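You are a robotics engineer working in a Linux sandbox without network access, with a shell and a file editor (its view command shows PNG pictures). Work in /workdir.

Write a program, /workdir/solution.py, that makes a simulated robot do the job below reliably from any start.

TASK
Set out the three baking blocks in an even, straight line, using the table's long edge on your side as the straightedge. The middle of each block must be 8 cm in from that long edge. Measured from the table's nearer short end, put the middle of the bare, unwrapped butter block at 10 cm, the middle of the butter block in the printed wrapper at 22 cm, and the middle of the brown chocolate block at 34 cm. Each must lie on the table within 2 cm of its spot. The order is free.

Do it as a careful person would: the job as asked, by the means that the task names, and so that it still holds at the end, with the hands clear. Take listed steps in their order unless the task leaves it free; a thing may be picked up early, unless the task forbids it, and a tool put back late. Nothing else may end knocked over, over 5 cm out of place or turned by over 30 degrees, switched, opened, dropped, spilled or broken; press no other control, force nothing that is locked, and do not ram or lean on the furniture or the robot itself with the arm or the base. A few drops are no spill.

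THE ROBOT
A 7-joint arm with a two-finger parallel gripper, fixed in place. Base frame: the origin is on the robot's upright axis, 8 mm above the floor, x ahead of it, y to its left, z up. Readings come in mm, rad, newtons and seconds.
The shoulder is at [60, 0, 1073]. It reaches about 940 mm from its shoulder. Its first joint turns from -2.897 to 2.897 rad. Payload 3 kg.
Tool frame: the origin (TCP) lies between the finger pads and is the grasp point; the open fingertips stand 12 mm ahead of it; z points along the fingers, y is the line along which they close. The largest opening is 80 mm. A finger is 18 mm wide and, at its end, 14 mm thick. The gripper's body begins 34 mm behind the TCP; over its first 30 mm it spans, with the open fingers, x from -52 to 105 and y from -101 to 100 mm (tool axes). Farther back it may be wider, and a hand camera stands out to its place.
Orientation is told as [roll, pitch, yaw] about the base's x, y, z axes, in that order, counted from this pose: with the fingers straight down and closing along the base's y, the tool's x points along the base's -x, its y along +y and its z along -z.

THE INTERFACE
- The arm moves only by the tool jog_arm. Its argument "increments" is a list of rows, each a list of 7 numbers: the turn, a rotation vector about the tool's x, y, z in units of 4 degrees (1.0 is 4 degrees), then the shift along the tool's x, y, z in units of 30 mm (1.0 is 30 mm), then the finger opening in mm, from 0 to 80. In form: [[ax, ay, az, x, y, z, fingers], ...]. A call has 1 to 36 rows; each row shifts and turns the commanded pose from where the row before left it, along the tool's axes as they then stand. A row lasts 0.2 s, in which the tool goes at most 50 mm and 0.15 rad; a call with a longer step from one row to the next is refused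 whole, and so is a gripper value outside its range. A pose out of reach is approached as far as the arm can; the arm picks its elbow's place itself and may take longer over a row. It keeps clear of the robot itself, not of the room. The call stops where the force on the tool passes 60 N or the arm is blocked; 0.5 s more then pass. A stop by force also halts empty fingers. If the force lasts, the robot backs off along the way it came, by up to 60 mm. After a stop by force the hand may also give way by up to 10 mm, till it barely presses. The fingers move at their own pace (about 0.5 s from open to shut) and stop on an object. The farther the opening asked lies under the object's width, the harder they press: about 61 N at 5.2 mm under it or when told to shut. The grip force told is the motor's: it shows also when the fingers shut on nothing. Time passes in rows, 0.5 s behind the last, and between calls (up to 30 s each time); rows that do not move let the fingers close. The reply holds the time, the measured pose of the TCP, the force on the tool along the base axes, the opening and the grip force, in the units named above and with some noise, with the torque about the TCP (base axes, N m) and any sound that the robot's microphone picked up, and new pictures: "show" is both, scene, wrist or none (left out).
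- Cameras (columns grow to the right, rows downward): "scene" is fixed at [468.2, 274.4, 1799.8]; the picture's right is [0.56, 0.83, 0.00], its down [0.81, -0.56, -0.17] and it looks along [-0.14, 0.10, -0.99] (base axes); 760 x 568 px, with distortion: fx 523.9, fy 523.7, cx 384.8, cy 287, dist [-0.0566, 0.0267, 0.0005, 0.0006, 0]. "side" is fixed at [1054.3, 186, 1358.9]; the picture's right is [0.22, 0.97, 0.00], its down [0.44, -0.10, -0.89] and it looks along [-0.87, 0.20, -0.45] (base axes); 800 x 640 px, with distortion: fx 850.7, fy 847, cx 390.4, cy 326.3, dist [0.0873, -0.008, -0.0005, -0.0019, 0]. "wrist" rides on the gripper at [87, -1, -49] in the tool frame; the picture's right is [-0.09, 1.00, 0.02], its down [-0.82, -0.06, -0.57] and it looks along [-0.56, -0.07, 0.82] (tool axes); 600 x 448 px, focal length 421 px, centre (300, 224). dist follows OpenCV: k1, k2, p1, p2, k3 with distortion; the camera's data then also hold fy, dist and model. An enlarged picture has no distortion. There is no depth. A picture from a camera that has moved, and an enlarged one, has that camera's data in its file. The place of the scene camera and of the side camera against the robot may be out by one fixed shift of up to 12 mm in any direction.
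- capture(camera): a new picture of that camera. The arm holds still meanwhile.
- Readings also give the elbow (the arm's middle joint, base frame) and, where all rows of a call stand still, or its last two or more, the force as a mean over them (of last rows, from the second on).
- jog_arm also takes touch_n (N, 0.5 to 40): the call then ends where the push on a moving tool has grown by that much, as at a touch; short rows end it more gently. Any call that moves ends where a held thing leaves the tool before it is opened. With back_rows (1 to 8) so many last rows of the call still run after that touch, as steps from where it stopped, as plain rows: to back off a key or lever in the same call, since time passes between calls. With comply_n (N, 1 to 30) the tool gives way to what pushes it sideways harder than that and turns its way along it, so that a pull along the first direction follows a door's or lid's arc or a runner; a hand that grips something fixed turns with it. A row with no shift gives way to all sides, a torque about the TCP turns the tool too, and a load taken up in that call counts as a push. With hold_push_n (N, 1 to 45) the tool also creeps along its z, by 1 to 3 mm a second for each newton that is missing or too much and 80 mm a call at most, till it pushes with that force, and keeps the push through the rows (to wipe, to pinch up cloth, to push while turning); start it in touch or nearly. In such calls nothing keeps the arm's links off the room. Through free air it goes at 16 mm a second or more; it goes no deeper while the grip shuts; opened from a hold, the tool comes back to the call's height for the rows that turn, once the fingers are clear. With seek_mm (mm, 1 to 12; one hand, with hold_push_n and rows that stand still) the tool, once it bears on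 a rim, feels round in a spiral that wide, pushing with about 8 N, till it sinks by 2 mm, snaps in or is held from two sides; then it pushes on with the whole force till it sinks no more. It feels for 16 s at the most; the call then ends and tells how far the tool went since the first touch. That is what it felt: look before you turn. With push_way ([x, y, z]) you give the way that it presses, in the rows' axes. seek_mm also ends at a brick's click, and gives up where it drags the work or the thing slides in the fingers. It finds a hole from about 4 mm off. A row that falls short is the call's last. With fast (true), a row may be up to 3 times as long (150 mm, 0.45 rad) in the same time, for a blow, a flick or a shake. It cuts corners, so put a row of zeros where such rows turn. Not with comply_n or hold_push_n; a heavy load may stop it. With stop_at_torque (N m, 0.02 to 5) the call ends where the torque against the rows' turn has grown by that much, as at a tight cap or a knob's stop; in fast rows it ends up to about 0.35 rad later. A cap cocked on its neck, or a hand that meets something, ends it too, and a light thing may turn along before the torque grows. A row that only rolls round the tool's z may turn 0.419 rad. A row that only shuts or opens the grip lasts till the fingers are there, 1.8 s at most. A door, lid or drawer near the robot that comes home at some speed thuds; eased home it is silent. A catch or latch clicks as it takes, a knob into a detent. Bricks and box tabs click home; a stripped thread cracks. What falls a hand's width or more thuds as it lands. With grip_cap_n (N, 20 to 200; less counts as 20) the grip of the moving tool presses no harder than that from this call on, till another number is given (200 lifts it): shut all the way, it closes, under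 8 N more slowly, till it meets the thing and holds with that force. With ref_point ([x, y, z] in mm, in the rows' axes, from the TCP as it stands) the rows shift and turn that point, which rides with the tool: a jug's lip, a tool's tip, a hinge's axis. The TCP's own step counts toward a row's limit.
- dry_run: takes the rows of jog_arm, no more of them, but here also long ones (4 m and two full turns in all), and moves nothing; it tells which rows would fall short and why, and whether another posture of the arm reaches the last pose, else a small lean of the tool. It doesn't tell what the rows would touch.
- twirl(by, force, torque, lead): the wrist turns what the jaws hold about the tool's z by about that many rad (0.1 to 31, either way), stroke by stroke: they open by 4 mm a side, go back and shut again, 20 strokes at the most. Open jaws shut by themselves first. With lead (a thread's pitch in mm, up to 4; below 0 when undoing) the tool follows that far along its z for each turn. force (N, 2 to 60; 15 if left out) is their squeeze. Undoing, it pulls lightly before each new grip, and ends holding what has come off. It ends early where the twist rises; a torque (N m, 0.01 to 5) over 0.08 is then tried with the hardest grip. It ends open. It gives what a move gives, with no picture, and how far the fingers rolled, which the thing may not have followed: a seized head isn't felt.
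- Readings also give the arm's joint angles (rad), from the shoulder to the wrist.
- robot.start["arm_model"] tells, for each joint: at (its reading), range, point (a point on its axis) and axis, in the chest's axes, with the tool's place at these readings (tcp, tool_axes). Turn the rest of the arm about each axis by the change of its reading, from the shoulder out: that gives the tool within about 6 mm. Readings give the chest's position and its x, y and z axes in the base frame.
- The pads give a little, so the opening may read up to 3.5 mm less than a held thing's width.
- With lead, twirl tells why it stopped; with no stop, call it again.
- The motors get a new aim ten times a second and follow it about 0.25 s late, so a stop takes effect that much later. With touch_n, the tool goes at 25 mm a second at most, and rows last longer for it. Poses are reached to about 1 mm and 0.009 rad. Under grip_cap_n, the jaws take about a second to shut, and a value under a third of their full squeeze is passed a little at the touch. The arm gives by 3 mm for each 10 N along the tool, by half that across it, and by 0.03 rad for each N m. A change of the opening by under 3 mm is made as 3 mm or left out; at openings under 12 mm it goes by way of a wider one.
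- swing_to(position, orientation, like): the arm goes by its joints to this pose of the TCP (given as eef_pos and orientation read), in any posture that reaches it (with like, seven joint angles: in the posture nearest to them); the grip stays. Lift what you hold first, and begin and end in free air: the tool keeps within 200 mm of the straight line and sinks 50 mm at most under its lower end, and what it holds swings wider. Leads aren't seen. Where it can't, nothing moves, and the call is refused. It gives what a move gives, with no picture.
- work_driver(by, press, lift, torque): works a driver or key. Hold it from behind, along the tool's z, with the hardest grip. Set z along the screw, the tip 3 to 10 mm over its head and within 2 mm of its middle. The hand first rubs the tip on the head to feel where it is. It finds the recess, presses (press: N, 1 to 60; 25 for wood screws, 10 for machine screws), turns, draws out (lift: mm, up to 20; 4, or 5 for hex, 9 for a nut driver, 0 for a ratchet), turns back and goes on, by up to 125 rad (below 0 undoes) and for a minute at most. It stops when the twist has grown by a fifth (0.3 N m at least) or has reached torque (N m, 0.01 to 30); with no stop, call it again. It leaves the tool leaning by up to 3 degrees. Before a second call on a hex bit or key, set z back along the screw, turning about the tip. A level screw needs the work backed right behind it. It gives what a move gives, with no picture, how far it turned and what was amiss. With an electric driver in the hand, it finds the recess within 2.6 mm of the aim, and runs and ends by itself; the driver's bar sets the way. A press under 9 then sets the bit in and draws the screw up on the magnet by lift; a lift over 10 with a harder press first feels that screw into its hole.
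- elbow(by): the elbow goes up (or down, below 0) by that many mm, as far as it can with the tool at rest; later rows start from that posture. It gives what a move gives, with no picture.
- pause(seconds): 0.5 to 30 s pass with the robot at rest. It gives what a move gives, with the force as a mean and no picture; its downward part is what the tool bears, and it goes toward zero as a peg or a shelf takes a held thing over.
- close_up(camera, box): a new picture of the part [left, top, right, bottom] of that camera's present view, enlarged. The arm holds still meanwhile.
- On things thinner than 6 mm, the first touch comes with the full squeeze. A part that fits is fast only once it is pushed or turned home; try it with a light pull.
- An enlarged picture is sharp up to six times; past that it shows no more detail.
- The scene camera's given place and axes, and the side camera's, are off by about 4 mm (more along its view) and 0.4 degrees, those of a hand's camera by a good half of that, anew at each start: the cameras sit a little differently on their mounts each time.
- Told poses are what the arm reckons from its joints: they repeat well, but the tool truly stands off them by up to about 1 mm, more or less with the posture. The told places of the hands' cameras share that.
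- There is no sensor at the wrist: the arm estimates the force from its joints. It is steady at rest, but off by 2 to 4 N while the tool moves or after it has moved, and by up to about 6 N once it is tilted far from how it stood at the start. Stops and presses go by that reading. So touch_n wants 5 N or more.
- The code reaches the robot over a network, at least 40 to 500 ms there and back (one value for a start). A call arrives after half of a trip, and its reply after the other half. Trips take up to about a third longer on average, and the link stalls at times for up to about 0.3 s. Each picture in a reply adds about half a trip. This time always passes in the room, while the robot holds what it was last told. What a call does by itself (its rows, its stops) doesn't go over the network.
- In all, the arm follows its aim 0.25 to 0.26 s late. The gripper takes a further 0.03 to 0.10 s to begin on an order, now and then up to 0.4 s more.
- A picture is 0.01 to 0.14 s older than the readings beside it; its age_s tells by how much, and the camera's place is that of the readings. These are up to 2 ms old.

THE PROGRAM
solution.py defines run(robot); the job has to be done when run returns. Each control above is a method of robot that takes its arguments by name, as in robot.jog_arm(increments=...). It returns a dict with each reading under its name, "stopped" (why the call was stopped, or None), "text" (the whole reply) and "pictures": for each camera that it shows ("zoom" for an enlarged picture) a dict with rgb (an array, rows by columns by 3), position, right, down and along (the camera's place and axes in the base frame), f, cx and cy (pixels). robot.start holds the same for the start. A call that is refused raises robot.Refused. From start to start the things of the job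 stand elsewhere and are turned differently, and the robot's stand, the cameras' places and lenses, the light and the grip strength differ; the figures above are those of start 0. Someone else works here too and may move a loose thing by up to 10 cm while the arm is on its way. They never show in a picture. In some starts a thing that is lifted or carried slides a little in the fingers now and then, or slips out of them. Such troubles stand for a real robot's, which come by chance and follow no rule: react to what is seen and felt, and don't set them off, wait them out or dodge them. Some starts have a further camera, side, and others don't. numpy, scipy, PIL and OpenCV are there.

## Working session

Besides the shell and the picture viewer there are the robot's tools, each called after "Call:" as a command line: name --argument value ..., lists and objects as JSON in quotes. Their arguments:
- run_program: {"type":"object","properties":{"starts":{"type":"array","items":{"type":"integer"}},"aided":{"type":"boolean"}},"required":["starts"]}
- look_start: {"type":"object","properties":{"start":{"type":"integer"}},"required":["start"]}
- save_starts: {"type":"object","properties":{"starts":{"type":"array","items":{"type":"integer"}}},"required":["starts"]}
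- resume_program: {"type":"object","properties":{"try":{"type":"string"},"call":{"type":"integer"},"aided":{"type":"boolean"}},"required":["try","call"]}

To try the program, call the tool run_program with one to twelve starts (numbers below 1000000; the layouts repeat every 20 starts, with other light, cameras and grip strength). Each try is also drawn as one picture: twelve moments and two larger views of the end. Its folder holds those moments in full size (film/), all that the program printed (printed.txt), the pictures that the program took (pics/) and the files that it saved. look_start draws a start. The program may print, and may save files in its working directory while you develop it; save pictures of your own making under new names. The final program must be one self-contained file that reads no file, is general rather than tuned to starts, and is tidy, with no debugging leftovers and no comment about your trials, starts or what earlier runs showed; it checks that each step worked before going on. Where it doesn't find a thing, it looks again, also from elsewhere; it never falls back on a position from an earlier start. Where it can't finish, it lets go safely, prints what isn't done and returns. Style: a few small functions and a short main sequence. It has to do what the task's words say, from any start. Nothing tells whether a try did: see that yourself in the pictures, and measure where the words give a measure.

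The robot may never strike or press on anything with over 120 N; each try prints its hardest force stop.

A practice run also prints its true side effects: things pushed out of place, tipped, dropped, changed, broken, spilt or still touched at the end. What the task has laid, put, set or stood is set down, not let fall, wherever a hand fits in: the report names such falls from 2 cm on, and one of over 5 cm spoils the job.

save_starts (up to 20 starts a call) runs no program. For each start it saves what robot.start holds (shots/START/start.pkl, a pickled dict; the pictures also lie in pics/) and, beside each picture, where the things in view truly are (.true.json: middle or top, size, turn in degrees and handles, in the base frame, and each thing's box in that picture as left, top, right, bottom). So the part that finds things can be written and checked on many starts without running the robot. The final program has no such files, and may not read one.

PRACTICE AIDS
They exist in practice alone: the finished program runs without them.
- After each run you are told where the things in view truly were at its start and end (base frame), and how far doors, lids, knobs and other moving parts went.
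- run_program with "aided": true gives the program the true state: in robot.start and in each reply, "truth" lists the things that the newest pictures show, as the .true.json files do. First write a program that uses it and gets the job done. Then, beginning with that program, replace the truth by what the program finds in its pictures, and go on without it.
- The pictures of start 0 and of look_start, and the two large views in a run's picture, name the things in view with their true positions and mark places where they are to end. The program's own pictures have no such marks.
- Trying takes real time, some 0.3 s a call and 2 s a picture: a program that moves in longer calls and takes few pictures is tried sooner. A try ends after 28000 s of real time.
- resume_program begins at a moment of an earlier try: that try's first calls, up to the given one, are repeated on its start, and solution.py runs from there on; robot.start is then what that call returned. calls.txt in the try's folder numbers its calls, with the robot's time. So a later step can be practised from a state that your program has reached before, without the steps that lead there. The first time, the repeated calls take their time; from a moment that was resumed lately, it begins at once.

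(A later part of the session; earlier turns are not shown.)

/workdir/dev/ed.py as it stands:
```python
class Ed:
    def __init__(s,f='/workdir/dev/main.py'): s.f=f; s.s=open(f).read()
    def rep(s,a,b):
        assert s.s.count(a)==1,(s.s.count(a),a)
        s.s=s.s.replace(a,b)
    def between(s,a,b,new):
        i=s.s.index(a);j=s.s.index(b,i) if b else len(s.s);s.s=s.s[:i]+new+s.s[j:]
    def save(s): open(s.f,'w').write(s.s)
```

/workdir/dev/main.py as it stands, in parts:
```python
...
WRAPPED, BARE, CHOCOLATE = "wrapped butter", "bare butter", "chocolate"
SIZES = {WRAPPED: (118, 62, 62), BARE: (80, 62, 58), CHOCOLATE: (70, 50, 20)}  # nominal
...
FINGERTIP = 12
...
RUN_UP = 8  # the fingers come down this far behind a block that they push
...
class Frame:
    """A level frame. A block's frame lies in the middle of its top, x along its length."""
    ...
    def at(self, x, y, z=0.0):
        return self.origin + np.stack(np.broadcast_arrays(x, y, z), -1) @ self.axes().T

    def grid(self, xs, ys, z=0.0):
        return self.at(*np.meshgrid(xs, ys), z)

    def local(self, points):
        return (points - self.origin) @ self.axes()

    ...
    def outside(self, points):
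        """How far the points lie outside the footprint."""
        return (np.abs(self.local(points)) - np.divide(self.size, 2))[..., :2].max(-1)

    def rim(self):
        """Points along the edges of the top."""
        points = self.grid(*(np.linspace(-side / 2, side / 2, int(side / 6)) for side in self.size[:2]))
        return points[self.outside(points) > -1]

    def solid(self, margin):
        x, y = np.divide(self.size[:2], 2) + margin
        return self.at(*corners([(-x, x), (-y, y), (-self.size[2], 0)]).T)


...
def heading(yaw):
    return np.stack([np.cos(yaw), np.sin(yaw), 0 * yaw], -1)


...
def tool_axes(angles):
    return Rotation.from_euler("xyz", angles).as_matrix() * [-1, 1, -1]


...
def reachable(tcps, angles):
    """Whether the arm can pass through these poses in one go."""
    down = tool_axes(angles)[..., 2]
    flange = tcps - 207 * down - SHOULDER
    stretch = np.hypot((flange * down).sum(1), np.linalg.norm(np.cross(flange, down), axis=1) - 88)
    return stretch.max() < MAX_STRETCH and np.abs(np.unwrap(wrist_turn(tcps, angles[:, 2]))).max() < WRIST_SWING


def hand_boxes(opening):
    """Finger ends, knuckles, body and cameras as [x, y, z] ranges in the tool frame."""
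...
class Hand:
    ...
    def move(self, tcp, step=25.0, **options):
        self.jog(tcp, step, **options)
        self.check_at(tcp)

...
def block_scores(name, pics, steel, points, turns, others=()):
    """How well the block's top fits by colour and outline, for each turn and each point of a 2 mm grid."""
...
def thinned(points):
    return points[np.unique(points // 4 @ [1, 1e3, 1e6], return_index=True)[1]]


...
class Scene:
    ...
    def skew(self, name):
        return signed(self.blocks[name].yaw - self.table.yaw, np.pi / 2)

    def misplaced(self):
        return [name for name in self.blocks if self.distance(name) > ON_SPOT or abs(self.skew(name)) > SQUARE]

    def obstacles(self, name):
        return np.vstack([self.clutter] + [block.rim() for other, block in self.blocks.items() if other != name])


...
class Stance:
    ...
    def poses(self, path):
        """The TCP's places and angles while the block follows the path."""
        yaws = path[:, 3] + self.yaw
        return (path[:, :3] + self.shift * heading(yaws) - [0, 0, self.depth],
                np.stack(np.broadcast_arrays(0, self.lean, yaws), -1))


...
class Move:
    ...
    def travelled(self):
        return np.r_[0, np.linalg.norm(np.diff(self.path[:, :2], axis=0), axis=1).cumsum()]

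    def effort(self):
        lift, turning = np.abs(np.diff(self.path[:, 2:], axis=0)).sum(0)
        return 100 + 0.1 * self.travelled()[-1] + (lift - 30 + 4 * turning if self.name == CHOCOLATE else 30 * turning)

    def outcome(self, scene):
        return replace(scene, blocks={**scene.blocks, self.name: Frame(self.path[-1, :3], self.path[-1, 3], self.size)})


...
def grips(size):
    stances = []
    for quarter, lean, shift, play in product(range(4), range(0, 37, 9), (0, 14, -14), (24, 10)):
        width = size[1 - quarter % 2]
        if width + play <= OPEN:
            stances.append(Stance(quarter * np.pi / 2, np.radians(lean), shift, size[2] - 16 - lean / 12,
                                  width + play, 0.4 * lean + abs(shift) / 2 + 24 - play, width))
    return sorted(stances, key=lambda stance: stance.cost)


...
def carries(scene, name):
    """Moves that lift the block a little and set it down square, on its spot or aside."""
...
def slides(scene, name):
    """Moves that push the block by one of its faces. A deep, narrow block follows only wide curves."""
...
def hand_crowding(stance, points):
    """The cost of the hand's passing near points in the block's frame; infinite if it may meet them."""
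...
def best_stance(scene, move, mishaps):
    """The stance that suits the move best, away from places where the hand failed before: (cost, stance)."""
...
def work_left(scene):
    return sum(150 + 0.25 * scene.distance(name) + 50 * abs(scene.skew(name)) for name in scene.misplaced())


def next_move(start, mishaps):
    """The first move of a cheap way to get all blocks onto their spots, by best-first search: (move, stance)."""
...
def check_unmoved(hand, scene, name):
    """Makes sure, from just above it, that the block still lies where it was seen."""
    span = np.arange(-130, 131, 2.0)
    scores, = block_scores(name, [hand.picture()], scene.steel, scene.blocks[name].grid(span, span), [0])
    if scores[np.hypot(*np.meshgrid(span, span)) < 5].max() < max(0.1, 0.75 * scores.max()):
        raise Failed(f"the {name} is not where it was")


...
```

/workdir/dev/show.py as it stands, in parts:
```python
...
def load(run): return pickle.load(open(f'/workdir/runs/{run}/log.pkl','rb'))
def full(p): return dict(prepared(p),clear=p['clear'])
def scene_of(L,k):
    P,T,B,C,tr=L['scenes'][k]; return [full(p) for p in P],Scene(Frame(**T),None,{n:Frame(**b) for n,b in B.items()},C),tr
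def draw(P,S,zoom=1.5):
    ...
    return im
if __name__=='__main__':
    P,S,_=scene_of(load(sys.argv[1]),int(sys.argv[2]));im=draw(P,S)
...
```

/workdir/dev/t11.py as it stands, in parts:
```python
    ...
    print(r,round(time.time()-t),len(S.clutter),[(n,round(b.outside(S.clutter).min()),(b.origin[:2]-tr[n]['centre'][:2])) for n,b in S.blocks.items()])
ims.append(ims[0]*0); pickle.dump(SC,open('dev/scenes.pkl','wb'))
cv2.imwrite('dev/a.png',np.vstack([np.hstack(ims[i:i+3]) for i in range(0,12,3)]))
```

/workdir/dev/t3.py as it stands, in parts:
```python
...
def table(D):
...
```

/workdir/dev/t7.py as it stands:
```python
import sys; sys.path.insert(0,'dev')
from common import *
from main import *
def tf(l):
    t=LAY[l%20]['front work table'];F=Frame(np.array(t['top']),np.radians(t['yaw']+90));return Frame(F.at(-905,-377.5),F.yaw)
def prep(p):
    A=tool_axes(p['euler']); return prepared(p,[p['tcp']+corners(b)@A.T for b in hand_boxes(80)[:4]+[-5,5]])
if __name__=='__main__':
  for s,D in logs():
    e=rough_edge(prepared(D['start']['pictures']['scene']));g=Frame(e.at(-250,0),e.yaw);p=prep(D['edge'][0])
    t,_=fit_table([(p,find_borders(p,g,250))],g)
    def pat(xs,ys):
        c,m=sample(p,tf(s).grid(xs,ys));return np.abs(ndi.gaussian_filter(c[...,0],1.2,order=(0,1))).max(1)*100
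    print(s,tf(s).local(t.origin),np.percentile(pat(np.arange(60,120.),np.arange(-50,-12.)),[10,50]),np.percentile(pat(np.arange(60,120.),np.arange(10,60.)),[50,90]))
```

View /workdir/dev/a.png

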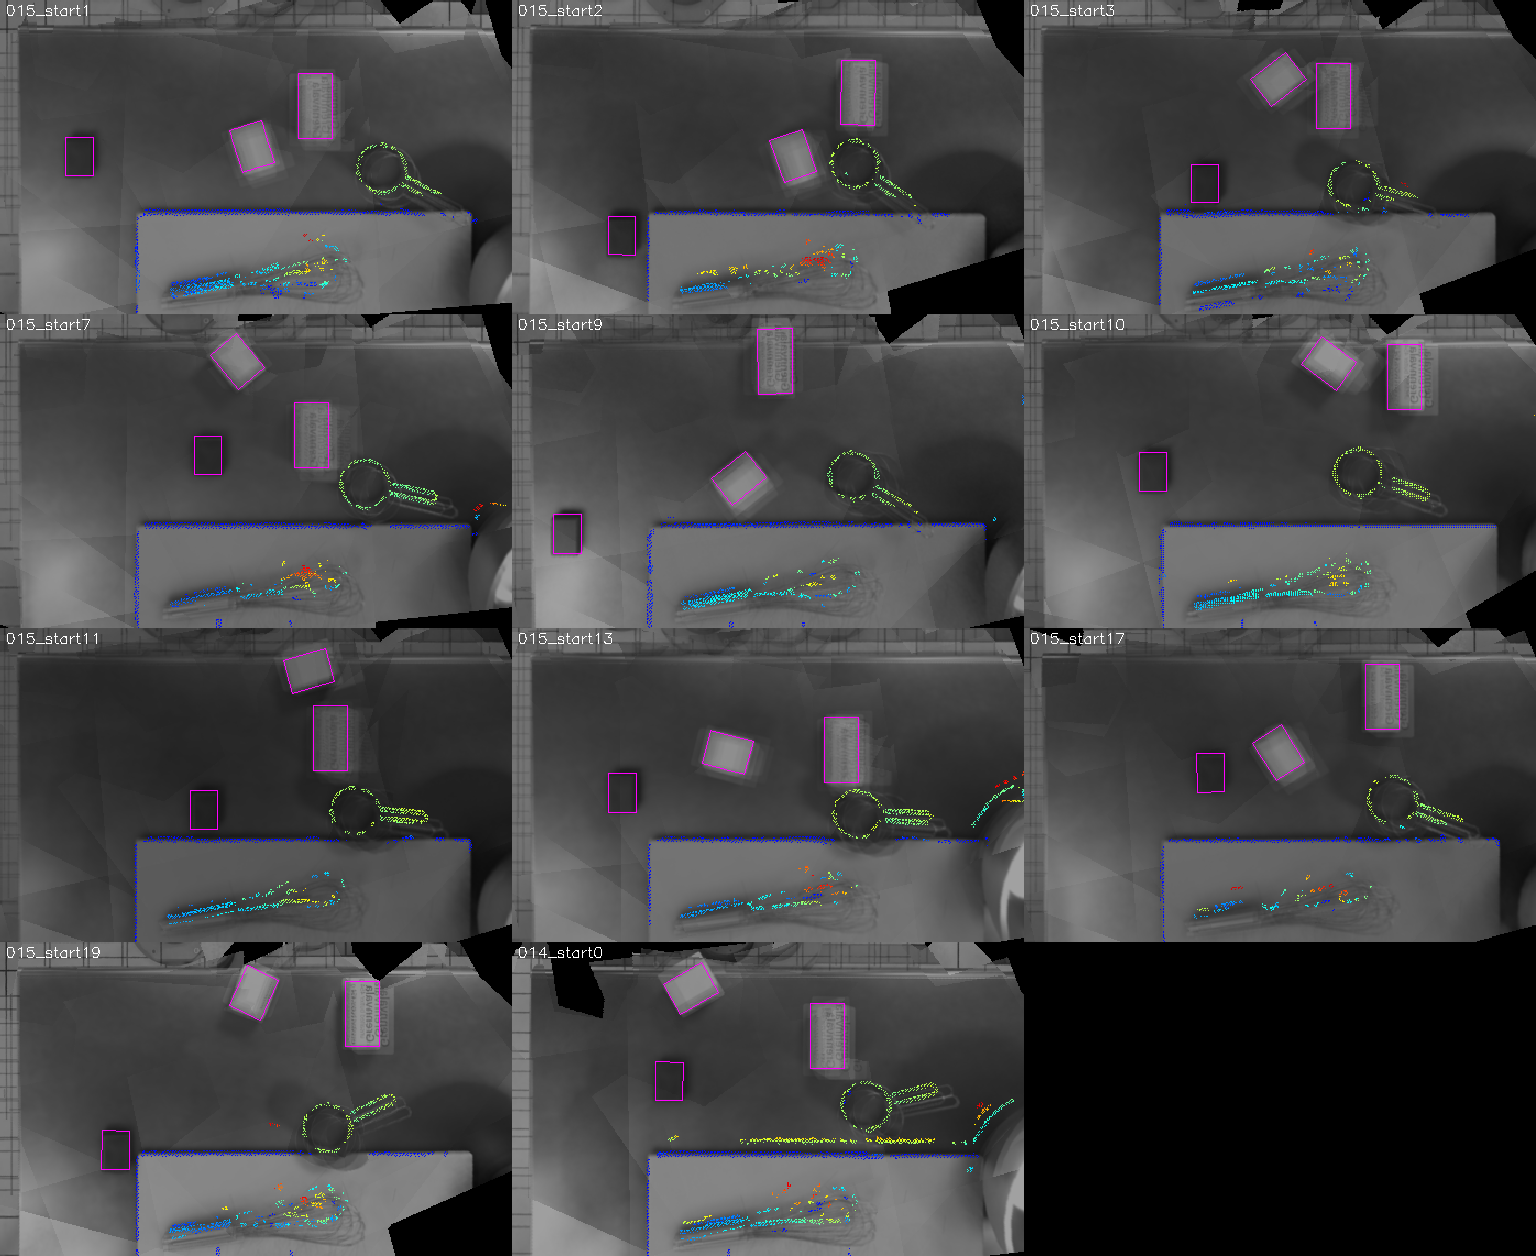

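```bash
cd /workdir && cat > dev/sim.py <<'E'
import sys,time; sys.path.insert(0,'dev')
from show import *
import main
SC=pickle.load(open('dev/scenes.pkl','rb'))
COL={WRAPPED:(0,220,0),BARE:(0,255,255),CHOCOLATE:(60,110,255)}
N=[0]; _bs=main.best_stance
def bs(*a): N[0]+=1; return _bs(*a)
main.best_stance=bs
def sim(S,rng,label,verbose=True):
    T=S.table; im=np.zeros((260,400,3),np.uint8); px=lambda p:np.int32((T.local(p)[...,:2]+[0,40])/2)
    for p in px(S.clutter): cv2.circle(im,tuple(p),0,(160,160,160))
    cv2.line(im,(0,20),(400,20),(90,90,90)); cv2.putText(im,label,(5,14),0,.45,(255,255,255))
    box=lambda n,b,w=1: cv2.polylines(im,[cv2.convexHull(px(b.solid(0)))],True,COL[n],w)
    for n,b in S.blocks.items(): box(n,b,2)
    out=[]; ok=False; tm=0
    for k in range(18):
        if not S.misplaced(): ok=True; break
        t=time.process_time(); N[0]=0
        try: m,s=next_move(S,[])
        except Failed: out.append(f'FAIL({N[0]})'); break
        finally: tm=max(tm,time.process_time()-t)
        turn=m.path[-1,3]-m.path[0,3]; L=m.travelled()[-1]
        out.append(f'{m.name[0]}{L:.0f}/{np.degrees(turn):.0f}'+(f'l{np.degrees(s.lean):.0f}' if s.lean else '')+(f'c{s.cost:.0f}' if s.cost else '')+('^' if np.ptp(m.path[:,2])>20 else '')+f'({N[0]})')
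        S=m.outcome(S); b=S.blocks[m.name]
        if m.name!=CHOCOLATE: b.origin=b.at(rng.normal(0,1),-14*turn*rng.uniform(.5,1.2)+rng.normal(0,.7+L*.008)); b.yaw+=rng.normal(0,.012)-.06*turn
        cv2.polylines(im,[px(m.path[:,:3])],False,COL[m.name]); box(m.name,b); cv2.putText(im,str(k+1),tuple(px(m.path[len(m.path)//2,:3])),0,.4,(255,255,255))
    if verbose or not ok: print(label,'ok' if ok else 'BAD',f'{tm:.0f}s',*out,flush=True)
    return ok,im,len(out),tm
def sheet(ims,f='dev/a.png'):
    ims=ims+[ims[0]*0]*(-len(ims)%4); cv2.imwrite(f,np.vstack([np.hstack(ims[i:i+4]) for i in range(0,len(ims),4)]))
if __name__=='__main__':
    sheet([sim(S,np.random.default_rng(0),r)[1] for r,S in SC.items()])
E
timeout 550 python3 dev/sim.py
```

```text
015_start1 BAD 8s FAIL(845)
015_start2 BAD 8s FAIL(922)
015_start3 BAD 6s FAIL(871)
015_start7 BAD 5s FAIL(986)
015_start9 BAD 5s FAIL(880)
015_start10 BAD 6s FAIL(1104)
015_start11 BAD 6s FAIL(898)
015_start13 BAD 6s FAIL(943)
015_start17 BAD 7s FAIL(930)
015_start19 BAD 6s FAIL(982)
014_start0 BAD 4s FAIL(723)
```

```bash
cd /workdir && cat > dev/t15.py <<'E'
import sys; sys.path.insert(0,'dev')
from show import *
span = np.arange(-130, 131, 2.0); X,Y=np.meshgrid(span,span)
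for r in ['015_start%d'%i for i in (1,2,3,7,9,11,13,19)]+['014_start0']:
    for name,p,steel,area,tr in load(r)['looks'][:5]:
        b=Frame(**area); s,=block_scores(name,[full(p)],steel,b.grid(span,span),[0])
        off=[s[np.hypot(X-x,Y-y)<5].max()/s.max() for x,y in ((14,0),(-14,0),(0,14),(0,-14))]
        print(r,name[:4],round(s.max(),2),round(s[np.hypot(X,Y)<5].max()/s.max(),2),np.round(off,2).tolist(),b.local(np.array(tr[name]['centre']))[:2])
E
python3 dev/t15.py
```

```text
015_start1 bare 0.72 1.0 [0.79, 0.58, 0.28, 0.37] [ 0.8 -0.2]
015_start1 choc 0.74 0.98 [0.49, 0.82, 0.35, 0.31] [-0.2 -0.5]
015_start1 wrap 0.56 1.0 [0.83, 0.85, 0.4, 0.52] [-0.7 -0.2]
015_start1 wrap 0.45 1.0 [0.87, 0.9, 0.44, 0.63] [-0.5  0.4]
015_start1 wrap 0.41 0.95 [0.77, 0.83, 0.48, 0.54] [-0.8  0.4]
015_start2 bare 0.74 1.0 [0.8, 0.65, 0.29, 0.39] [-1.3  1. ]
015_start2 choc 0.56 1.0 [0.5, 0.89, 0.49, 0.31] [-0.6  0.5]
015_start2 wrap 0.63 0.85 [1.0, 0.57, 0.28, 0.44] [-0.1 -1.1]
015_start2 wrap 0.59 0.84 [1.0, 0.56, 0.29, 0.45] [-0.1 -1.3]
015_start2 wrap 0.61 0.85 [1.0, 0.58, 0.3, 0.46] [ 0.1 -1.3]
015_start3 bare 0.67 1.0 [0.9, 0.61, 0.3, 0.27] [ 0.3 -0.2]
015_start3 choc 0.76 1.0 [0.47, 0.77, 0.42, 0.38] [-0.2 -1.2]
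015_start3 wrap 0.65 1.0 [0.91, 0.64, 0.34, 0.45] [ 0.2 -0.2]
015_start7 bare 0.74 1.0 [0.82, 0.65, 0.34, 0.35] [-0.3  1.1]
015_start7 choc 0.73 0.95 [0.45, 0.95, 0.36, 0.27] [-1.   0.3]
015_start7 wrap 0.6 0.99 [0.83, 0.61, 0.48, 0.5] [-0.9 -0.4]
015_start7 wrap 0.59 0.99 [0.85, 0.62, 0.49, 0.48] [-0.8 -0.1]
015_start7 wrap 0.57 1.0 [0.86, 0.61, 0.49, 0.5] [-0.6 -0. ]
015_start9 bare 0.51 1.0 [0.96, 0.64, 0.36, 0.31] [0.6 0.7]
015_start9 choc 0.79 1.0 [0.54, 0.51, 0.41, 0.35] [0.8 1.4]
015_start9 wrap 0.58 1.0 [0.68, 0.86, 0.41, 0.55] [1.6 0.3]
015_start11 bare 0.81 1.0 [0.64, 0.57, 0.37, 0.52] [ 0.3 -1.8]
015_start11 bare 0.69 0.94 [0.55, 0.46, 0.37, 0.69] [ 0.8 -1.4]
015_start11 bare 0.66 0.82 [0.48, 0.44, 0.37, 0.82] [ 0.9 -1.7]
015_start11 bare 0.6 0.83 [0.52, 0.49, 0.4, 1.0] [ 0.5 -4.1]
015_start11 bare 0.61 0.82 [0.51, 0.48, 0.39, 1.0] [ 0.4 -4.2]
015_start13 bare 0.8 1.0 [0.7, 0.81, 0.3, 0.26] [-0.6  0.1]
015_start13 choc 0.82 0.96 [0.46, 0.78, 0.33, 0.31] [-2.4 -1. ]
015_start13 wrap 0.6 1.0 [0.89, 0.64, 0.33, 0.46] [-0.2 -0. ]
015_start19 bare 0.75 1.0 [0.84, 0.68, 0.24, 0.27] [-0.5 -1. ]
015_start19 choc 0.83 1.0 [0.49, 0.58, 0.46, 0.3] [-2.5  0.6]
015_start19 wrap 0.63 1.0 [0.89, 0.65, 0.46, 0.51] [-0.1 -0.9]
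014_start0 bare 0.67 1.0 [0.85, 0.67, 0.28, 0.39] [-1.3 -0.1]
014_start0 bare 0.17 0.76 [0.66, 0.81, 0.32, 0.69] [-630.3   81.8]
014_start0 choc 0.68 1.0 [0.53, 0.69, 0.33, 0.32] [-0.6 -0.9]
014_start0 wrap 0.65 1.0 [0.83, 0.69, 0.43, 0.49] [-0.2 -0.5]
```

```bash
cd /workdir && sed -i 's/max(0.1, 0.75 \* scores.max())/max(0.2, 0.72 * scores.max())/' dev/main.py && cat > dev/t16.py <<'E'
import sys; sys.path.insert(0,'dev')
from sim import *
S=SC['015_start1']; print(work_left(S))
for g in (slides(S,BARE),slides(S,WRAPPED),carries(S,CHOCOLATE)):
    M=sorted(g,key=lambda m:m.effort()+work_left(m.outcome(S))); print(len(M))
    for m in M[:8]: print(m.name,round(m.effort()+work_left(m.outcome(S))),S.table.local(m.path[-1,:3]),round(np.degrees(m.path[-1,3]-m.path[0,3])),best_stance(S,m,[]))
E
python3 dev/t16.py
```

```text
706.5610856564483
33
bare butter 628 [100.  80.  58.] -73 (inf, None)
bare butter 638 [100.  80.  58.] 17 (inf, None)
bare butter 781 [100.3 229.4  58. ] 17 (inf, None)
bare butter 788 [317.3 229.4  58. ] 17 (inf, None)
bare butter 791 [100.3 133.9  58. ] -73 (inf, None)
bare butter 795 [382.3 229.4  58. ] 17 (inf, None)
bare butter 799 [321.8 257.9  58. ] 0 (inf, None)
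bare butter 800 [421.2 181.3  58. ] 17 (inf, None)
22
wrapped butter 627 [220.  80.  62.] 0 (inf, None)
wrapped butter 774 [220. 152.  62.] 0 (inf, None)
wrapped butter 791 [432. 152.  62.] 0 (inf, None)
wrapped butter 800 [497. 152.  62.] 0 (inf, None)
wrapped butter 809 [542. 107.  62.] 0 (inf, None)
wrapped butter 812 [542.  80.  62.] 0 (inf, None)
wrapped butter 814 [542. 197.  62.] 0 (inf, None)
wrapped butter 816 [542.  42.  62.] 0 (inf, None)
90
chocolate 615 [340.  80.  20.] 0 (np.float64(0.0), Stance(yaw=0.0, lean=np.float64(0.0), shift=0, depth=4.0, opening=74, cost=0.0, width=50))
chocolate 621 [340.  80.  20.] -90 (np.float64(0.0), Stance(yaw=0.0, lean=np.float64(0.0), shift=0, depth=4.0, opening=74, cost=0.0, width=50))
chocolate 621 [340.  80.  20.] 90 (np.float64(0.0), Stance(yaw=3.141592653589793, lean=np.float64(0.0), shift=0, depth=4.0, opening=74, cost=0.0, width=50))
chocolate 627 [340.  80.  20.] -180 (np.float64(0.0), Stance(yaw=0.0, lean=np.float64(0.0), shift=0, depth=4.0, opening=74, cost=0.0, width=50))
chocolate 627 [340.  80.  20.] 180 (np.float64(0.0), Stance(yaw=3.141592653589793, lean=np.float64(0.0), shift=0, depth=4.0, opening=74, cost=0.0, width=50))
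chocolate 649 [340.  80.  20.] 0 (np.float64(0.0), Stance(yaw=0.0, lean=np.float64(0.0), shift=0, depth=4.0, opening=74, cost=0.0, width=50))
chocolate 655 [340.  80.  20.] -90 (np.float64(0.0), Stance(yaw=0.0, lean=np.float64(0.0), shift=0, depth=4.0, opening=74, cost=0.0, width=50))
chocolate 655 [340.  80.  20.] 90 (np.float64(0.0), Stance(yaw=3.141592653589793, lean=np.float64(0.0), shift=0, depth=4.0, opening=74, cost=0.0, width=50))
```

```bash
cd /workdir && python3 - <<'E'
import sys; sys.path.insert(0,'dev')
from ed import Ed
e=Ed()
e.between('def hand_crowding(','def best_stance','''def hand_crowding(stance, points, parts):
    """The cost of parts of the hand passing near points in the block's frame; infinite if they may meet."""
    (tcp,), (angles,) = stance.poses(np.zeros((1, 4)))
    points = (points - tcp) @ tool_axes(angles)
    low, high = np.moveaxis(parts, -1, 0)[:, :, None]
    room = np.linalg.norm(np.maximum(low - points, points - high).clip(0), axis=-1).min(1, initial=np.inf)
    return np.inf if room.min() < 2 else (np.maximum(9 - room, 0) ** 2).sum()


''')
e.between('    run_up = 0 if move','def work_left','''    run_up, top = 0 if move.stances[0].width else RUN_UP, Frame(np.zeros(3), 0, move.size).rim()
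    points = np.vstack([*passing, passing[0] + [run_up, 0, 0]])
    points = thinned(points[(points[:, 2] > -44) & (np.hypot(*points.T[:2]) < 190)])
    for stance in move.stances:
        if base + stance.cost >= best[0]:
            break
        tcps, angles = stance.poses(move.path)
        if reachable(tcps, angles):
            repeats = sum(np.linalg.norm(tcps[0] - place) < 10 for place in mishaps)
            crowding = (hand_crowding(stance, points, finger_boxes(stance.opening))
                        + hand_crowding(stance, np.vstack([points, top]), BODY_BOXES))
            best = min(best, (base + stance.cost + crowding + 60 * repeats, stance), key=lambda option: option[0])
    return best


''')
e.between('def hand_boxes','# ---------------------------------------------------------------- pictures','''def finger_boxes(opening):
    """The fingers' ends and knuckles as [x, y, z] ranges in the tool frame."""
    return np.array([[(-9, 9), sorted((side * opening / 2, side * (opening / 2 + thick))), (-34, end)]
                     for thick, end in ((14, FINGERTIP), (26, -14)) for side in (1, -1)])


''')
e.rep('hand_boxes(self.state["opening"])[:4]','finger_boxes(self.state["opening"])')
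e.rep('OPEN = 80\n','''BODY_BOXES = np.array([[(-26, 26), (-102, 102), (-200, -34)],  # the gripper and its camera bracket,
                       [(-53, 112), (-25, 25), (-200, -42)]])  # as ranges in the tool frame
OPEN = 80
''')
e.save()
E
timeout 550 python3 dev/sim.py
```

```text
015_start1 ok 1s b380/-73(75) w332/0(88) b15/0(63) c227/0(33) c140/-90(3)
015_start2 ok 0s b438/-71c19(37) w382/0(24) b15/0(22) c352/-90l18c28^(10)
015_start3 ok 0s b342/-52c19(14) w317/-0(14) c217/-90(5) b19/0(2)
015_start7 ok 0s b310/40(24) c136/-90(27) w316/0(9) w95/0(1)
015_start9 ok 1s b344/-51(92) w231/0(177) b11/0(111) c463/-90l27c11(51) c124/0(1)
015_start10 ok 1s b434/53(45) w441/0(111) w13/0(175) b8/0(49) c139/0(20) c140/-90(3)
015_start11 ok 0s b435/16(5) w361/0(4) c210/-90(3)
015_start13 ok 0s b284/-15(48) w365/0(43) c175/0(31) c140/-90(3)
015_start17 ok 0s b363/-57(6) w401/0(5) c146/-89(4) b12/0(2)
015_start19 ok 4s b361/65(272) w409/0(291) b56/0(19) c304/-91l9c25^(10)
014_start0 ok 0s b200/30(10) w327/0(9) c157/-90l9c4(6)
```

View /workdir/dev/a.png

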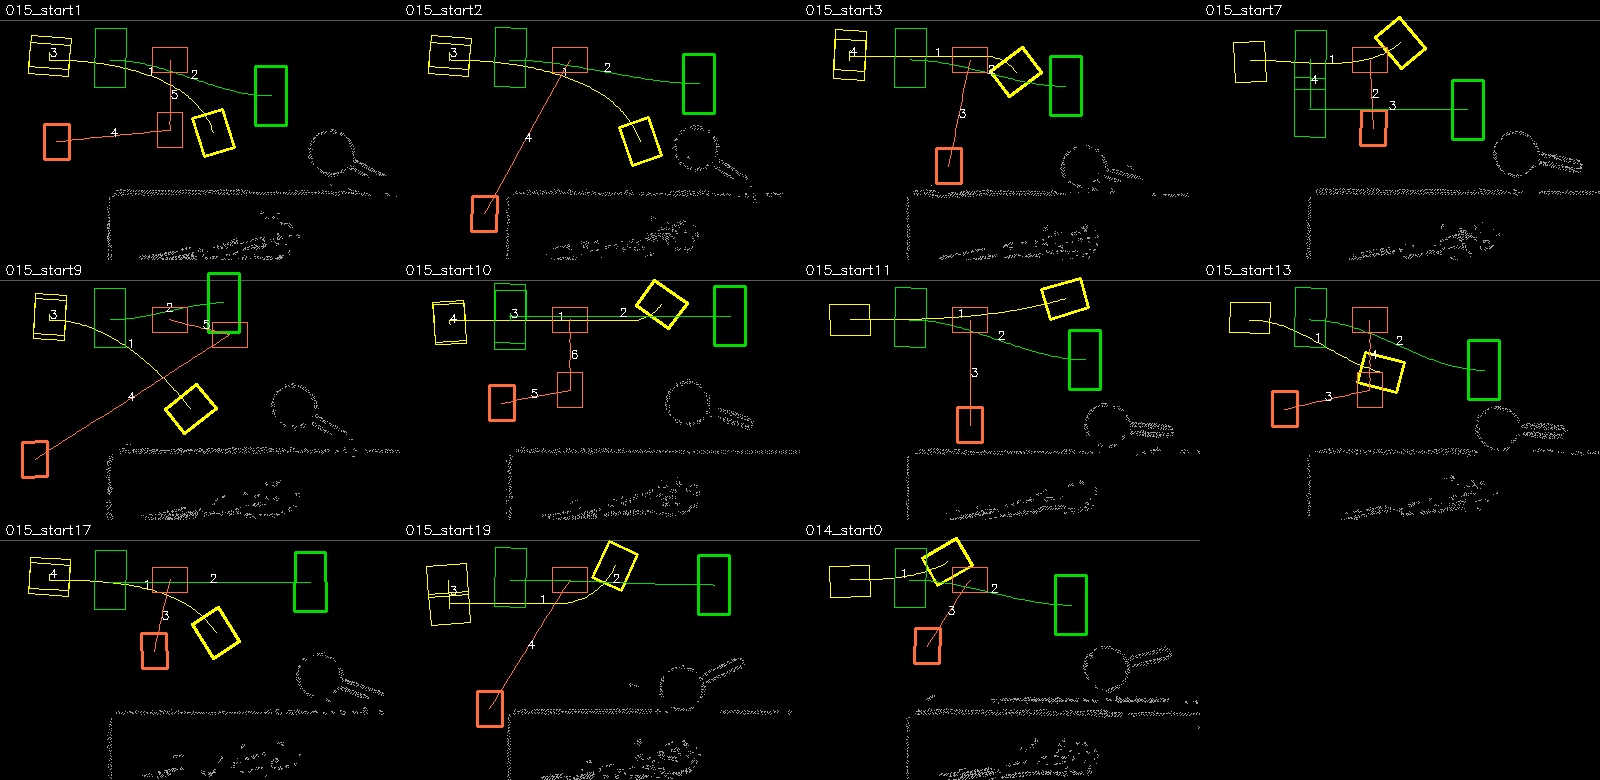

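```bash
cd /workdir && python3 - <<'E'
import sys; sys.path.insert(0,'dev')
from ed import Ed
e=Ed()
e.between('def carries(','def bends','''def carries(scene, name):
    """Moves that lift the block a little and set it down square: aside, or on its spot, maybe by a detour."""
    block, spot = scene.blocks[name], scene.spot(name)
    aside = scene.table.grid(range(100, 500, 120), (110, 220), block.size[2]).reshape(-1, 3)
    routes = [[spot]] + [[place] for place in aside] + [[place, spot] for place in aside[4:]]
    for route, quarters, lift in product(routes, range(-2, 3), (15, 32)):
        yaws = block.yaw + np.linspace(0, quarters * np.pi / 2 - scene.skew(name), len(route) + 1)
        stops = np.c_[[block.origin, *route], yaws]
        legs = [np.linspace(here, there, int(np.linalg.norm((there - here) / [12, 12, 8, 0.1])) + 1, endpoint=False)
                for here, there in pairwise([stops[0], *(stops + [0, 0, lift, 0]), stops[-1]])]
        yield Move(name, block.size, np.vstack([*legs, stops[-1]]), grips(block.size))


''')
e.rep('import count, product','import count, pairwise, product')
e.between('    def effort(self','    def outcome','''    def effort(self):
        """High carries risk a fall and curved pushes drift, so both cost extra."""
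        lift, turn = np.ptp(self.path[:, 2:], axis=0)
        return 100 + 0.1 * self.travelled()[-1] + 8 * max(lift - 15, 0) + (4 if lift else 30) * turn

''')
e.rep('(4 if lift else 30)','(4 if lift > 1 else 30)')
e.save()
E
cat > dev/sim2.py <<'E'
import sys; sys.path.insert(0,'dev')
from sim import *
bad=[];R=[]
for seed in (range(int(sys.argv[1]),int(sys.argv[2])) if sys.argv[1]!='l' else map(int,sys.argv[2:])):
    rng=np.random.default_rng(seed); r=list(SC)[seed%len(SC)]; S=SC[r]; n=[WRAPPED,BARE,WRAPPED,BARE,CHOCOLATE][rng.integers(5)]; b=S.blocks[n]
    while True:
        d=rng.uniform(60,100)*heading(rng.uniform(0,6.28)); c=replace(b,origin=b.origin+d,yaw=b.yaw+rng.uniform(-.4,.4)*(seed%2))
        if S.table.local(c.origin)[:2].min()>32 and min(replace(c,origin=b.origin+d*f).outside(S.obstacles(n)).min() for f in (.5,1))>5: break
    ok,im,k,tm=sim(replace(S,blocks={**S.blocks,n:c}),rng,f'{seed} {r}',sys.argv[1]=='l'); R.append((ok,k,tm))
    if not ok or k>8 or sys.argv[1]=='l': bad.append(im)
R=np.array(R); print(R[:,0].mean(),np.bincount(R[:,1].astype(int)),np.percentile(R[:,2],[50,90,100]))
if bad: sheet(bad[:16],f'dev/sim{sys.argv[1]}.png')
E
python3 --version; export OMP_NUM_THREADS=1 OPENBLAS_NUM_THREADS=1; timeout 570 python3 dev/sim2.py 0 66 & timeout 570 python3 dev/sim2.py 66 132; wait
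```

```text
Python 3.13.15
15 015_start9 BAD 35s FAIL(5647)
26 015_start9 BAD 32s FAIL(5600)
1.0 [ 0  0  0 21 38  4  2  0  1] [0.4 2.8 7.8]
0.9696969696969697 [ 0  2  0 19 30 11  3  1] [ 0.5  2.7 34.7]
```

View /workdir/dev/sim0.png

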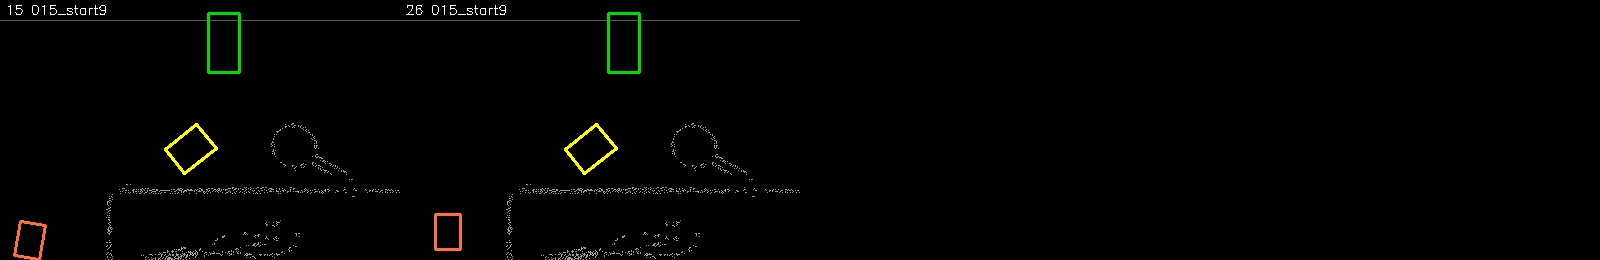

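```bash
cd /workdir && sed -i 's/range(0, 37, 9)/range(0, 46, 9)/' dev/main.py && cat > dev/debug_tail.py <<'E'

# ---- development instrumentation
import pickle, time as _t
np.set_printoptions(precision=1, suppress=True, linewidth=200)
LOG = dict(fit=[], scenes=[], looks=[], calls=[], moves=[])
_NM = {'butter block': WRAPPED, 'opened butter block': BARE, 'chocolate block': CHOCOLATE}
TRUTH = {}
_out = open('debug.txt', 'w')
def dbg(*a): print(*a, file=_out, flush=True)
def _slim(p): return {k: v for k, v in p.items() if k != 'colour'}
class _Spy:
    def __init__(s, r): s.r = r; s.start = r.start; s.Refused = r.Refused
    def __getattr__(s, n):
        def call(**kw):
            x = getattr(s.r, n)(**kw)
            TRUTH.update({_NM.get(t['name'], t['name']): t for t in x.get('truth', [])})
            if n != 'capture':
                LOG['calls'].append((n, kw, {k: v for k, v in x.items() if k != 'pictures'}))
                dbg('   ' if not x['stopped'] else 'STOP', n, len(kw.get('increments', [])), kw.get('touch_n', ''), x['time'], x['eef_pos'], x['ft_force'], x['opening'], x['finger_force'], x['stopped'], x.get('sound', ''), np.array(x['joint angles']))
            return x
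        return call
_fit, _read, _next, _last, _run, _scores = fit_table, read_scene, next_move, check_unmoved, run, block_scores
def fit_table(s, g):
    LOG['fit'].append(([(_slim(p), b) for p, b in s], vars(g)))
    t, e = _fit(s, g); dbg('TABLE', len(s), t.origin, round(np.degrees(t.yaw), 2), e); LOG['table'] = vars(t); return t, e
_S = []
def block_scores(name, pics, steel, points, *a):
    s = _scores(name, pics, steel, points, *a); _S.append(round(float(s.max()), 2))
    if len(pics) == 1:
        LOG['looks'].append((name, _slim(pics[0]), steel, points[65, 65], dict(TRUTH)))
        dbg('LOOK', round(s.max(), 2), round(s[0, 63:68, 63:68].max() / s.max(), 2), points[65, 65, :2] - TRUTH[name]['centre'][:2] if name in TRUTH else '')
    return s
def read_scene(pics, table):
    t0 = _t.process_time(); _S.clear()
    LOG['scenes'].append([[_slim(p) for p in pics], vars(table), {}, np.zeros((0, 3)), dict(TRUTH)])
    s = _read(pics, table); LOG['scenes'][-1][2:4] = {k: vars(b) for k, b in s.blocks.items()}, s.clutter
    dbg('SCENE', len(pics), _S[:3], *[f"{k[0]} {table.local(b.origin)[:2]} {np.degrees(s.skew(k)):.0f} {b.origin[:2] - TRUTH[k]['centre'][:2] if k in TRUTH else ''}" for k, b in sorted(s.blocks.items())]); return s
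def next_move(scene, *a):
    t0 = _t.process_time(); m, s = _next(scene, *a)
    LOG['moves'].append((m.name, m.path, vars(s)))
    dbg('MOVE', round(_t.process_time() - t0, 1), m.name, np.array(list(vars(s).values())), scene.table.local(m.path[-1, :3]), 'turn', round(np.degrees(m.path[-1, 3] - m.path[0, 3])), 'lift', round(np.ptp(m.path[:, 2]))); return m, s
_feel = feel_top
def feel_top(hand, table):
    t = _feel(hand, table); dbg('TOP', t.origin, [v['foot_top_z'][0] for k, v in TRUTH.items() if k in SIZES]); return t
def run(robot):
    try: _run(_Spy(robot))
    finally: pickle.dump(LOG, open('log.pkl', 'wb'))
E
cat dev/main.py dev/debug_tail.py > solution.py; python3 -c "import solution"
```

```text
(no output)
```

Call:
run_program --starts '[0,1,2,3]' --aided true

```text
start 0: the program ran to its end; ended at 596 s after 254 calls; force stops 0; side effects: none; picture: runs/023_start0/film.png
truly, at the start (base frame, mm): opened butter block middle [384.0, 411.0, 911.0], turned 103.0 degrees; butter block middle [616.0, 286.0, 913.0], turned -137.0 degrees; chocolate block middle [481.0, 554.0, 892.0], turned -137.0 degrees
truly, at the end (base frame, mm): opened butter block middle [280.0, 578.0, 911.0], turned 130.0 degrees; butter block middle [362.0, 492.0, 913.0], turned -137.0 degrees; chocolate block middle [442.0, 402.0, 892.0], turned 133.0 degrees; steel measuring cup middle [778.0, 280.0, 912.0], turned -62.0 degrees
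Looking again: the hand has no room to move the blocks.
Looking again: the wrapped butter is not where it was.
Looking again: the hand has no room to move the blocks.
Looking again: the hand has no room to move the blocks.
All three blocks lie on their spots.

start 1: the program ran to its end; ended at 289 s after 138 calls; force stops 0; side effects: none; picture: runs/023_start1/film.png
truly, at the start (base frame, mm): opened butter block middle [558.0, 470.0, 924.0], turned -150.0 degrees; butter block middle [593.0, 338.0, 926.0], turned -132.0 degrees; chocolate block middle [339.0, 695.0, 905.0], turned -132.0 degrees
truly, at the end (base frame, mm): opened butter block middle [215.0, 581.0, 924.0], turned -133.0 degrees; butter block middle [310.0, 508.0, 926.0], turned -133.0 degrees; chocolate block middle [396.0, 421.0, 905.0], turned 137.0 degrees; steel measuring cup middle [803.0, 329.0, 926.0], turned -14.0 degrees
Leaving out one view of the corner: the table's edge is not in view.
All three blocks lie on their spots.

start 2: the program ran to its end; ended at 359 s after 170 calls; force stops 0; side effects: none; picture: runs/023_start2/film.png
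truly, at the start (base frame, mm): opened butter block middle [684.0, 333.0, 919.0], turned -156.0 degrees; butter block middle [681.0, 169.0, 921.0], turned -137.0 degrees; chocolate block middle [578.0, 660.0, 900.0], turned -137.0 degrees
truly, at the end (base frame, mm): opened butter block middle [308.0, 499.0, 919.0], turned 133.0 degrees; butter block middle [391.0, 415.0, 921.0], turned -136.0 degrees; chocolate block middle [471.0, 325.0, 900.0], turned 133.0 degrees; steel measuring cup middle [817.0, 252.0, 921.0], turned -13.0 degrees
All three blocks lie on their spots.

start 3: the program ran to its end; ended at 293 s after 136 calls; force stops 0; side effects: none; picture: runs/023_start3/film.png
truly, at the start (base frame, mm): opened butter block middle [514.0, 368.0, 918.0], turned 103.0 degrees; butter block middle [609.0, 327.0, 920.0], turned -129.0 degrees; chocolate block middle [529.0, 600.0, 899.0], turned -129.0 degrees
truly, at the end (base frame, mm): opened butter block middle [241.0, 558.0, 918.0], turned 51.0 degrees; butter block middle [336.0, 487.0, 920.0], turned -129.0 degrees; chocolate block middle [429.0, 408.0, 899.0], turned 141.0 degrees; steel measuring cup middle [782.0, 412.0, 920.0], turned -23.0 degrees
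All three blocks lie on their spots.
```

```bash
cd /workdir; for s in 0 1 2 3; do echo == $s; grep -v '^    ' runs/023_start$s/debug.txt | cut -c1-220; done; python3 - <<'E'
import sys; sys.path.insert(0,'dev')
from show import *
L=load('023_start0'); ims=[draw(*scene_of(L,k)[:2],1.1) for k in range(9)]
cv2.imwrite('dev/a.png',np.vstack([np.hstack(ims[i:i+3]) for i in range(0,9,3)]))
E
```

```text
== 0
TABLE 1 [158.6 595.7 900. ] 312.88 [-0.  0.  0.]
TABLE 5 [153.2 597.4 900. ] 312.54 [-4.   2.7 -1.7]
STOP jog_arm 36 6 46.5 [328.1, 596.3, 893.8] [0.9, -1.2, 2.4] 80.1 0.1 stopped in row 35: the force on the tool changed by as much as was asked; the commanded pose now lies on the row's line, as far along as the tool got
TOP [153.2 597.4 881.8] [882.0, 882.0, 882.0]
SCENE 10 [0.8, 0.74, 0.54] b [294.4  43.7] -30 [ 0.5 -1. ] c [254.5 212.3] 0 [ 0.6 -0.6] w [542.8 130. ] 0 [-0.1 -0.6]
MOVE 0.4 bare butter [  0.    0.  -50.3  23.   26.    0.    0. ] [100.  80.  58.] turn 30 lift 0
LOOK 0.7 1.0 [ 0.5 -1. ]
SCENE 10 [0.79, 0.81, 0.54] b [100.   68.2] -2 [ 0.1 -1.2] c [254.7 212.5] 0 [ 1.  -0.7] w [543.2 130. ] 0 [ 0.3 -1. ]
SCENE 10 [0.78, 0.85, 0.52] b [100.   68.2] -2 [ 0.1 -1.2] c [254.5 212.3] 0 [ 0.6 -0.6] w [543. 130.] 0 [ 0.1 -0.8]
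MOVE 0.3 wrapped butter [  0.    0.  -41.3  23.   60.    0.    0. ] [220.  80.  62.] turn 0 lift 0
LOOK 0.07 0.36 [-42.9  79.2]
SCENE 10 [0.8, 0.79, 0.56] b [100.5  68.5] -2 [ 0.6 -1.4] c [254.7 212.5] 0 [ 1.  -0.6] w [631.5 107.5] -0 [ 0.3 -1.2]
SCENE 10 [0.79, 0.82, 0.55] b [100.   68.5] -5 [ 0.3 -1. ] c [254.5 212.3] 0 [ 0.6 -0.6] w [631.8 107.5] 0 [ 0.5 -1.4]
SCENE 10 [0.8, 0.84, 0.52] b [100.   68.2] -2 [ 0.1 -1.2] c [254.5 212. ] 0 [ 0.5 -0.8] w [631.8 107.5] 0 [ 0.5 -1.4]
MOVE 0.4 wrapped butter [  0.    0.  -41.3  23.   60.    0.    0. ] [220.  80.  62.] turn 0 lift 0
LOOK 0.45 1.0 [ 0.5 -1.4]
SCENE 10 [0.76, 0.84, 0.51] b [100.   68.2] -2 [ 0.1 -1.2] c [254.7 212.2] 0 [ 0.8 -0.8] w [220.  83.] 0 [ 1.1 -0.6]
MOVE 0.3 chocolate [ 0.  0.  0.  4. 74.  0. 50.] [340.  80.  20.] turn -90 lift 15
LOOK 0.66 1.0 [ 0.8 -0.8]
STOP jog_arm 7 6 490.8 [441.8, 401.1, 898.6] [-0.5, -0.8, 2.9] 49.4 18.2 stopped in row 7: the force on the tool changed by as much as was asked; the commanded pose now lies on the row's line, as far along as the tool go
SCENE 10 [0.75, 0.84, 0.57] b [100.   68.2] -2 [ 0.1 -1.2] c [340.   80.5] 0 [ 0.4 -0.7] w [220.  83.] 0 [ 1.1 -0.6]
MOVE 0.0 bare butter [  0.    0.  -41.3  23.   44.    0.    0. ] [100.4  80.2  58. ] turn 0 lift 0
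LOOK 0.68 1.0 [ 0.1 -1.2]
SCENE 10 [0.76, 0.85, 0.58] b [100.8  80.8] -2 [ 0.9 -0.2] c [340.   80.5] 0 [ 0.4 -0.7] w [220.  83.] 0 [ 1.1 -0.6]
== 1
TABLE 1 [ 84.2 596.5 900. ] 317.55 [-0. -0.  0.]
TABLE 4 [ 90.1 592.2 900. ] 317.44 [2.  0.5 3.5]
STOP jog_arm 36 6 42.2 [334.3, 545.5, 908.5] [-0.6, -0.5, 1.2] 80.1 0.1 stopped in row 29: the force on the tool changed by as much as was asked; the commanded pose now lies on the row's line, as far along as the tool go
TOP [ 90.1 592.2 896.5] [895.0, 895.0, 895.0]
SCENE 10 [0.8, 0.67, 0.51] b [427.4 225.7] -17 [-0.4 -0.6] c [113.3 243.5] 0 [-0.8 -0.1] w [542. 152.] 0 [-0.8 -0.4]
MOVE 0.3 bare butter [  0.    0.  -41.3  23.   44.    0.    0. ] [100.  80.  58.] turn 17 lift 0
LOOK 0.65 1.0 [-0.4 -0.6]
SCENE 10 [0.8, 0.79, 0.53] b [99.5 77. ] -0 [0.5 0.6] c [113.8 243.5] 0 [-0.4 -0.4] w [542.2 152. ] 0 [-0.6 -0.6]
MOVE 0.2 wrapped butter [  0.    0.  -41.3  23.   60.    0.    0. ] [220.  80.  62.] turn 0 lift 0
LOOK 0.46 1.0 [-0.6 -0.6]
SCENE 10 [0.75, 0.8, 0.53] b [99.5 77. ] -0 [0.5 0.6] c [113.8 243.5] 0 [-0.4 -0.4] w [218.7  87.5] -0 [0.4 0.7]
MOVE 0.1 chocolate [ 0.  0.  0.  4. 74.  0. 50.] [340.  80.  20.] turn -90 lift 15
LOOK 0.64 0.96 [-0.4 -0.4]
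STOP jog_arm 8 6 259.2 [395.4, 421.5, 922.4] [-0.3, 0.4, -0.8] 49.2 16.9 stopped in row 3: the force on the tool changed by as much as was asked; the commanded pose now lies on the row's line, as far along as the tool go
SCENE 10 [0.74, 0.8, 0.56] b [99.5 77. ] -0 [0.5 0.6] c [340.5  81.5] -1 [0.1 0.9] w [218.8  87.5] 1 [0.5 0.7]
== 2
TABLE 1 [183.9 520.8 900. ] 313.2 [-0. -0. -0.]
TABLE 5 [180.7 519.  900. ] 312.94 [-2.3  2.5 -0.4]
STOP jog_arm 36 6 41.9 [369.9, 514.0, 903.1] [0.2, -1.5, 3.1] 79.9 0.0 stopped in row 31: the force on the tool changed by as much as was asked; the commanded pose now lies on the row's line, as far along as the tool got
TOP [180.7 519.  891.1] [890.0, 890.0, 890.0]
SCENE 10 [0.84, 0.73, 0.52] b [479.9 242.6] -19 [ 1.2 -0.2] c [167.5 387.5] 0 [0.5 0.3] w [598.  128.2] 0 [ 1.  -0.5]
MOVE 1.5 bare butter [  0.    0.  -50.3   4.   26.   19.    0. ] [100.  80.  58.] turn -71 lift 0
LOOK 0.81 1.0 [ 1.2 -0.2]
SCENE 10 [0.84, 0.89, 0.51] b [102.2  92.5] 2 [1.1 0.2] c [167.7 387.5] 0 [0.7 0.1] w [598.2 128.3] 0 [ 1.1 -0.6]
MOVE 2.2 wrapped butter [  0.    0.  -41.3  23.   60.    0.    0. ] [220.  80.  62.] turn 0 lift 0
LOOK 0.5 1.0 [ 1.1 -0.6]
SCENE 10 [0.79, 0.89, 0.52] b [102.2  92. ] 1 [ 0.7 -0.2] c [167.5 387.5] 0 [0.5 0.3] w [220.5  84. ] 0 [ 1.4 -0.2]
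MOVE 2.1 bare butter [  0.    0.  -41.3  23.   44.    0.    0. ] [102.4  80.   58. ] turn 0 lift 0
LOOK 0.69 1.0 [ 0.7 -0.2]
SCENE 10 [0.77, 0.89, 0.51] b [102.5  80. ] 1 [ 1.1 -0.6] c [167.5 387.5] 0 [0.5 0.3] w [220.7  84. ] 0 [ 1.6 -0.4]
MOVE 0.8 chocolate [  0.    0.3 -14.    2.5  60.   28.2  50. ] [340.  80.  20.] turn -90 lift 32
LOOK 0.86 1.0 [0.5 0.3]
STOP jog_arm 6 6 332.5 [480.8, 314.4, 909.1] [-0.7, -0.6, 2.8] 49.7 16.6 stopped in row 6: the force on the tool changed by as much as was asked; the commanded pose now lies on the row's line, as far along as the tool go
SCENE 10 [0.78, 0.88, 0.6] b [102.5  79.8] 1 [ 1.  -0.7] c [340.5  81.7] -2 [1.5 0.4] w [220.5  84. ] 0 [ 1.4 -0.2]
== 3
TABLE 1 [112.6 563.7 900. ] 320.53 [ 0. -0.  0.]
TABLE 5 [114.2 562.5 900. ] 320.52 [ 1.6  1.  -2.4]
STOP jog_arm 36 6 43.0 [310.0, 577.4, 902.0] [-0.2, 3.1, 0.9] 79.9 0.1 stopped in row 32: the force on the tool changed by as much as was asked; the commanded pose now lies on the row's line, as far along as the tool got
TOP [114.2 562.5 890. ] [889.0, 889.0, 889.0]
SCENE 10 [0.73, 0.82, 0.54] b [432.1 104.5] -38 [0.2 0.5] c [297.7 292.5] 1 [ 1. -1.] w [532. 133.] 0 [ 0.4 -0.1]
MOVE 0.7 bare butter [  0.    0.  -41.3   4.   44.   19.    0. ] [99.9 73.4 58. ] turn -52 lift 0
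LOOK 0.7 1.0 [0.2 0.5]
SCENE 10 [0.71, 0.79, 0.53] b [99.8 78.2] 0 [-0.   1.5] c [297.7 292.5] 1 [ 1. -1.] w [532.  132.8] 0 [ 0.2 -0.3]
MOVE 0.3 wrapped butter [  0.    0.  -41.3  23.   60.    0.    0. ] [220.  80.  62.] turn 0 lift 0
LOOK 0.4 1.0 [ 0.2 -0.3]
SCENE 10 [0.72, 0.8, 0.53] b [100.   78.2] 0 [0.2 1.4] c [298.  292.5] 1 [ 1.2 -1.2] w [219.2  83.3] -1 [0.4 0.4]
MOVE 0.2 chocolate [ 0.  0.  0.  4. 74.  0. 50.] [340.  80.  20.] turn -91 lift 15
LOOK 0.7 1.0 [ 1.2 -1.2]
STOP jog_arm 7 6 264.4 [428.6, 408.4, 907.0] [1.3, 2.8, 0.1] 49.6 18.6 stopped in row 6: the force on the tool changed by as much as was asked; the commanded pose now lies on the row's line, as far along as the tool got 
SCENE 10 [0.71, 0.78, 0.54] b [100.   77.7] 0 [-0.2  1. ] c [340.2  82.3] 0 [0.1 1.7] w [218.7  83.2] -1 [-0.   0.7]
```

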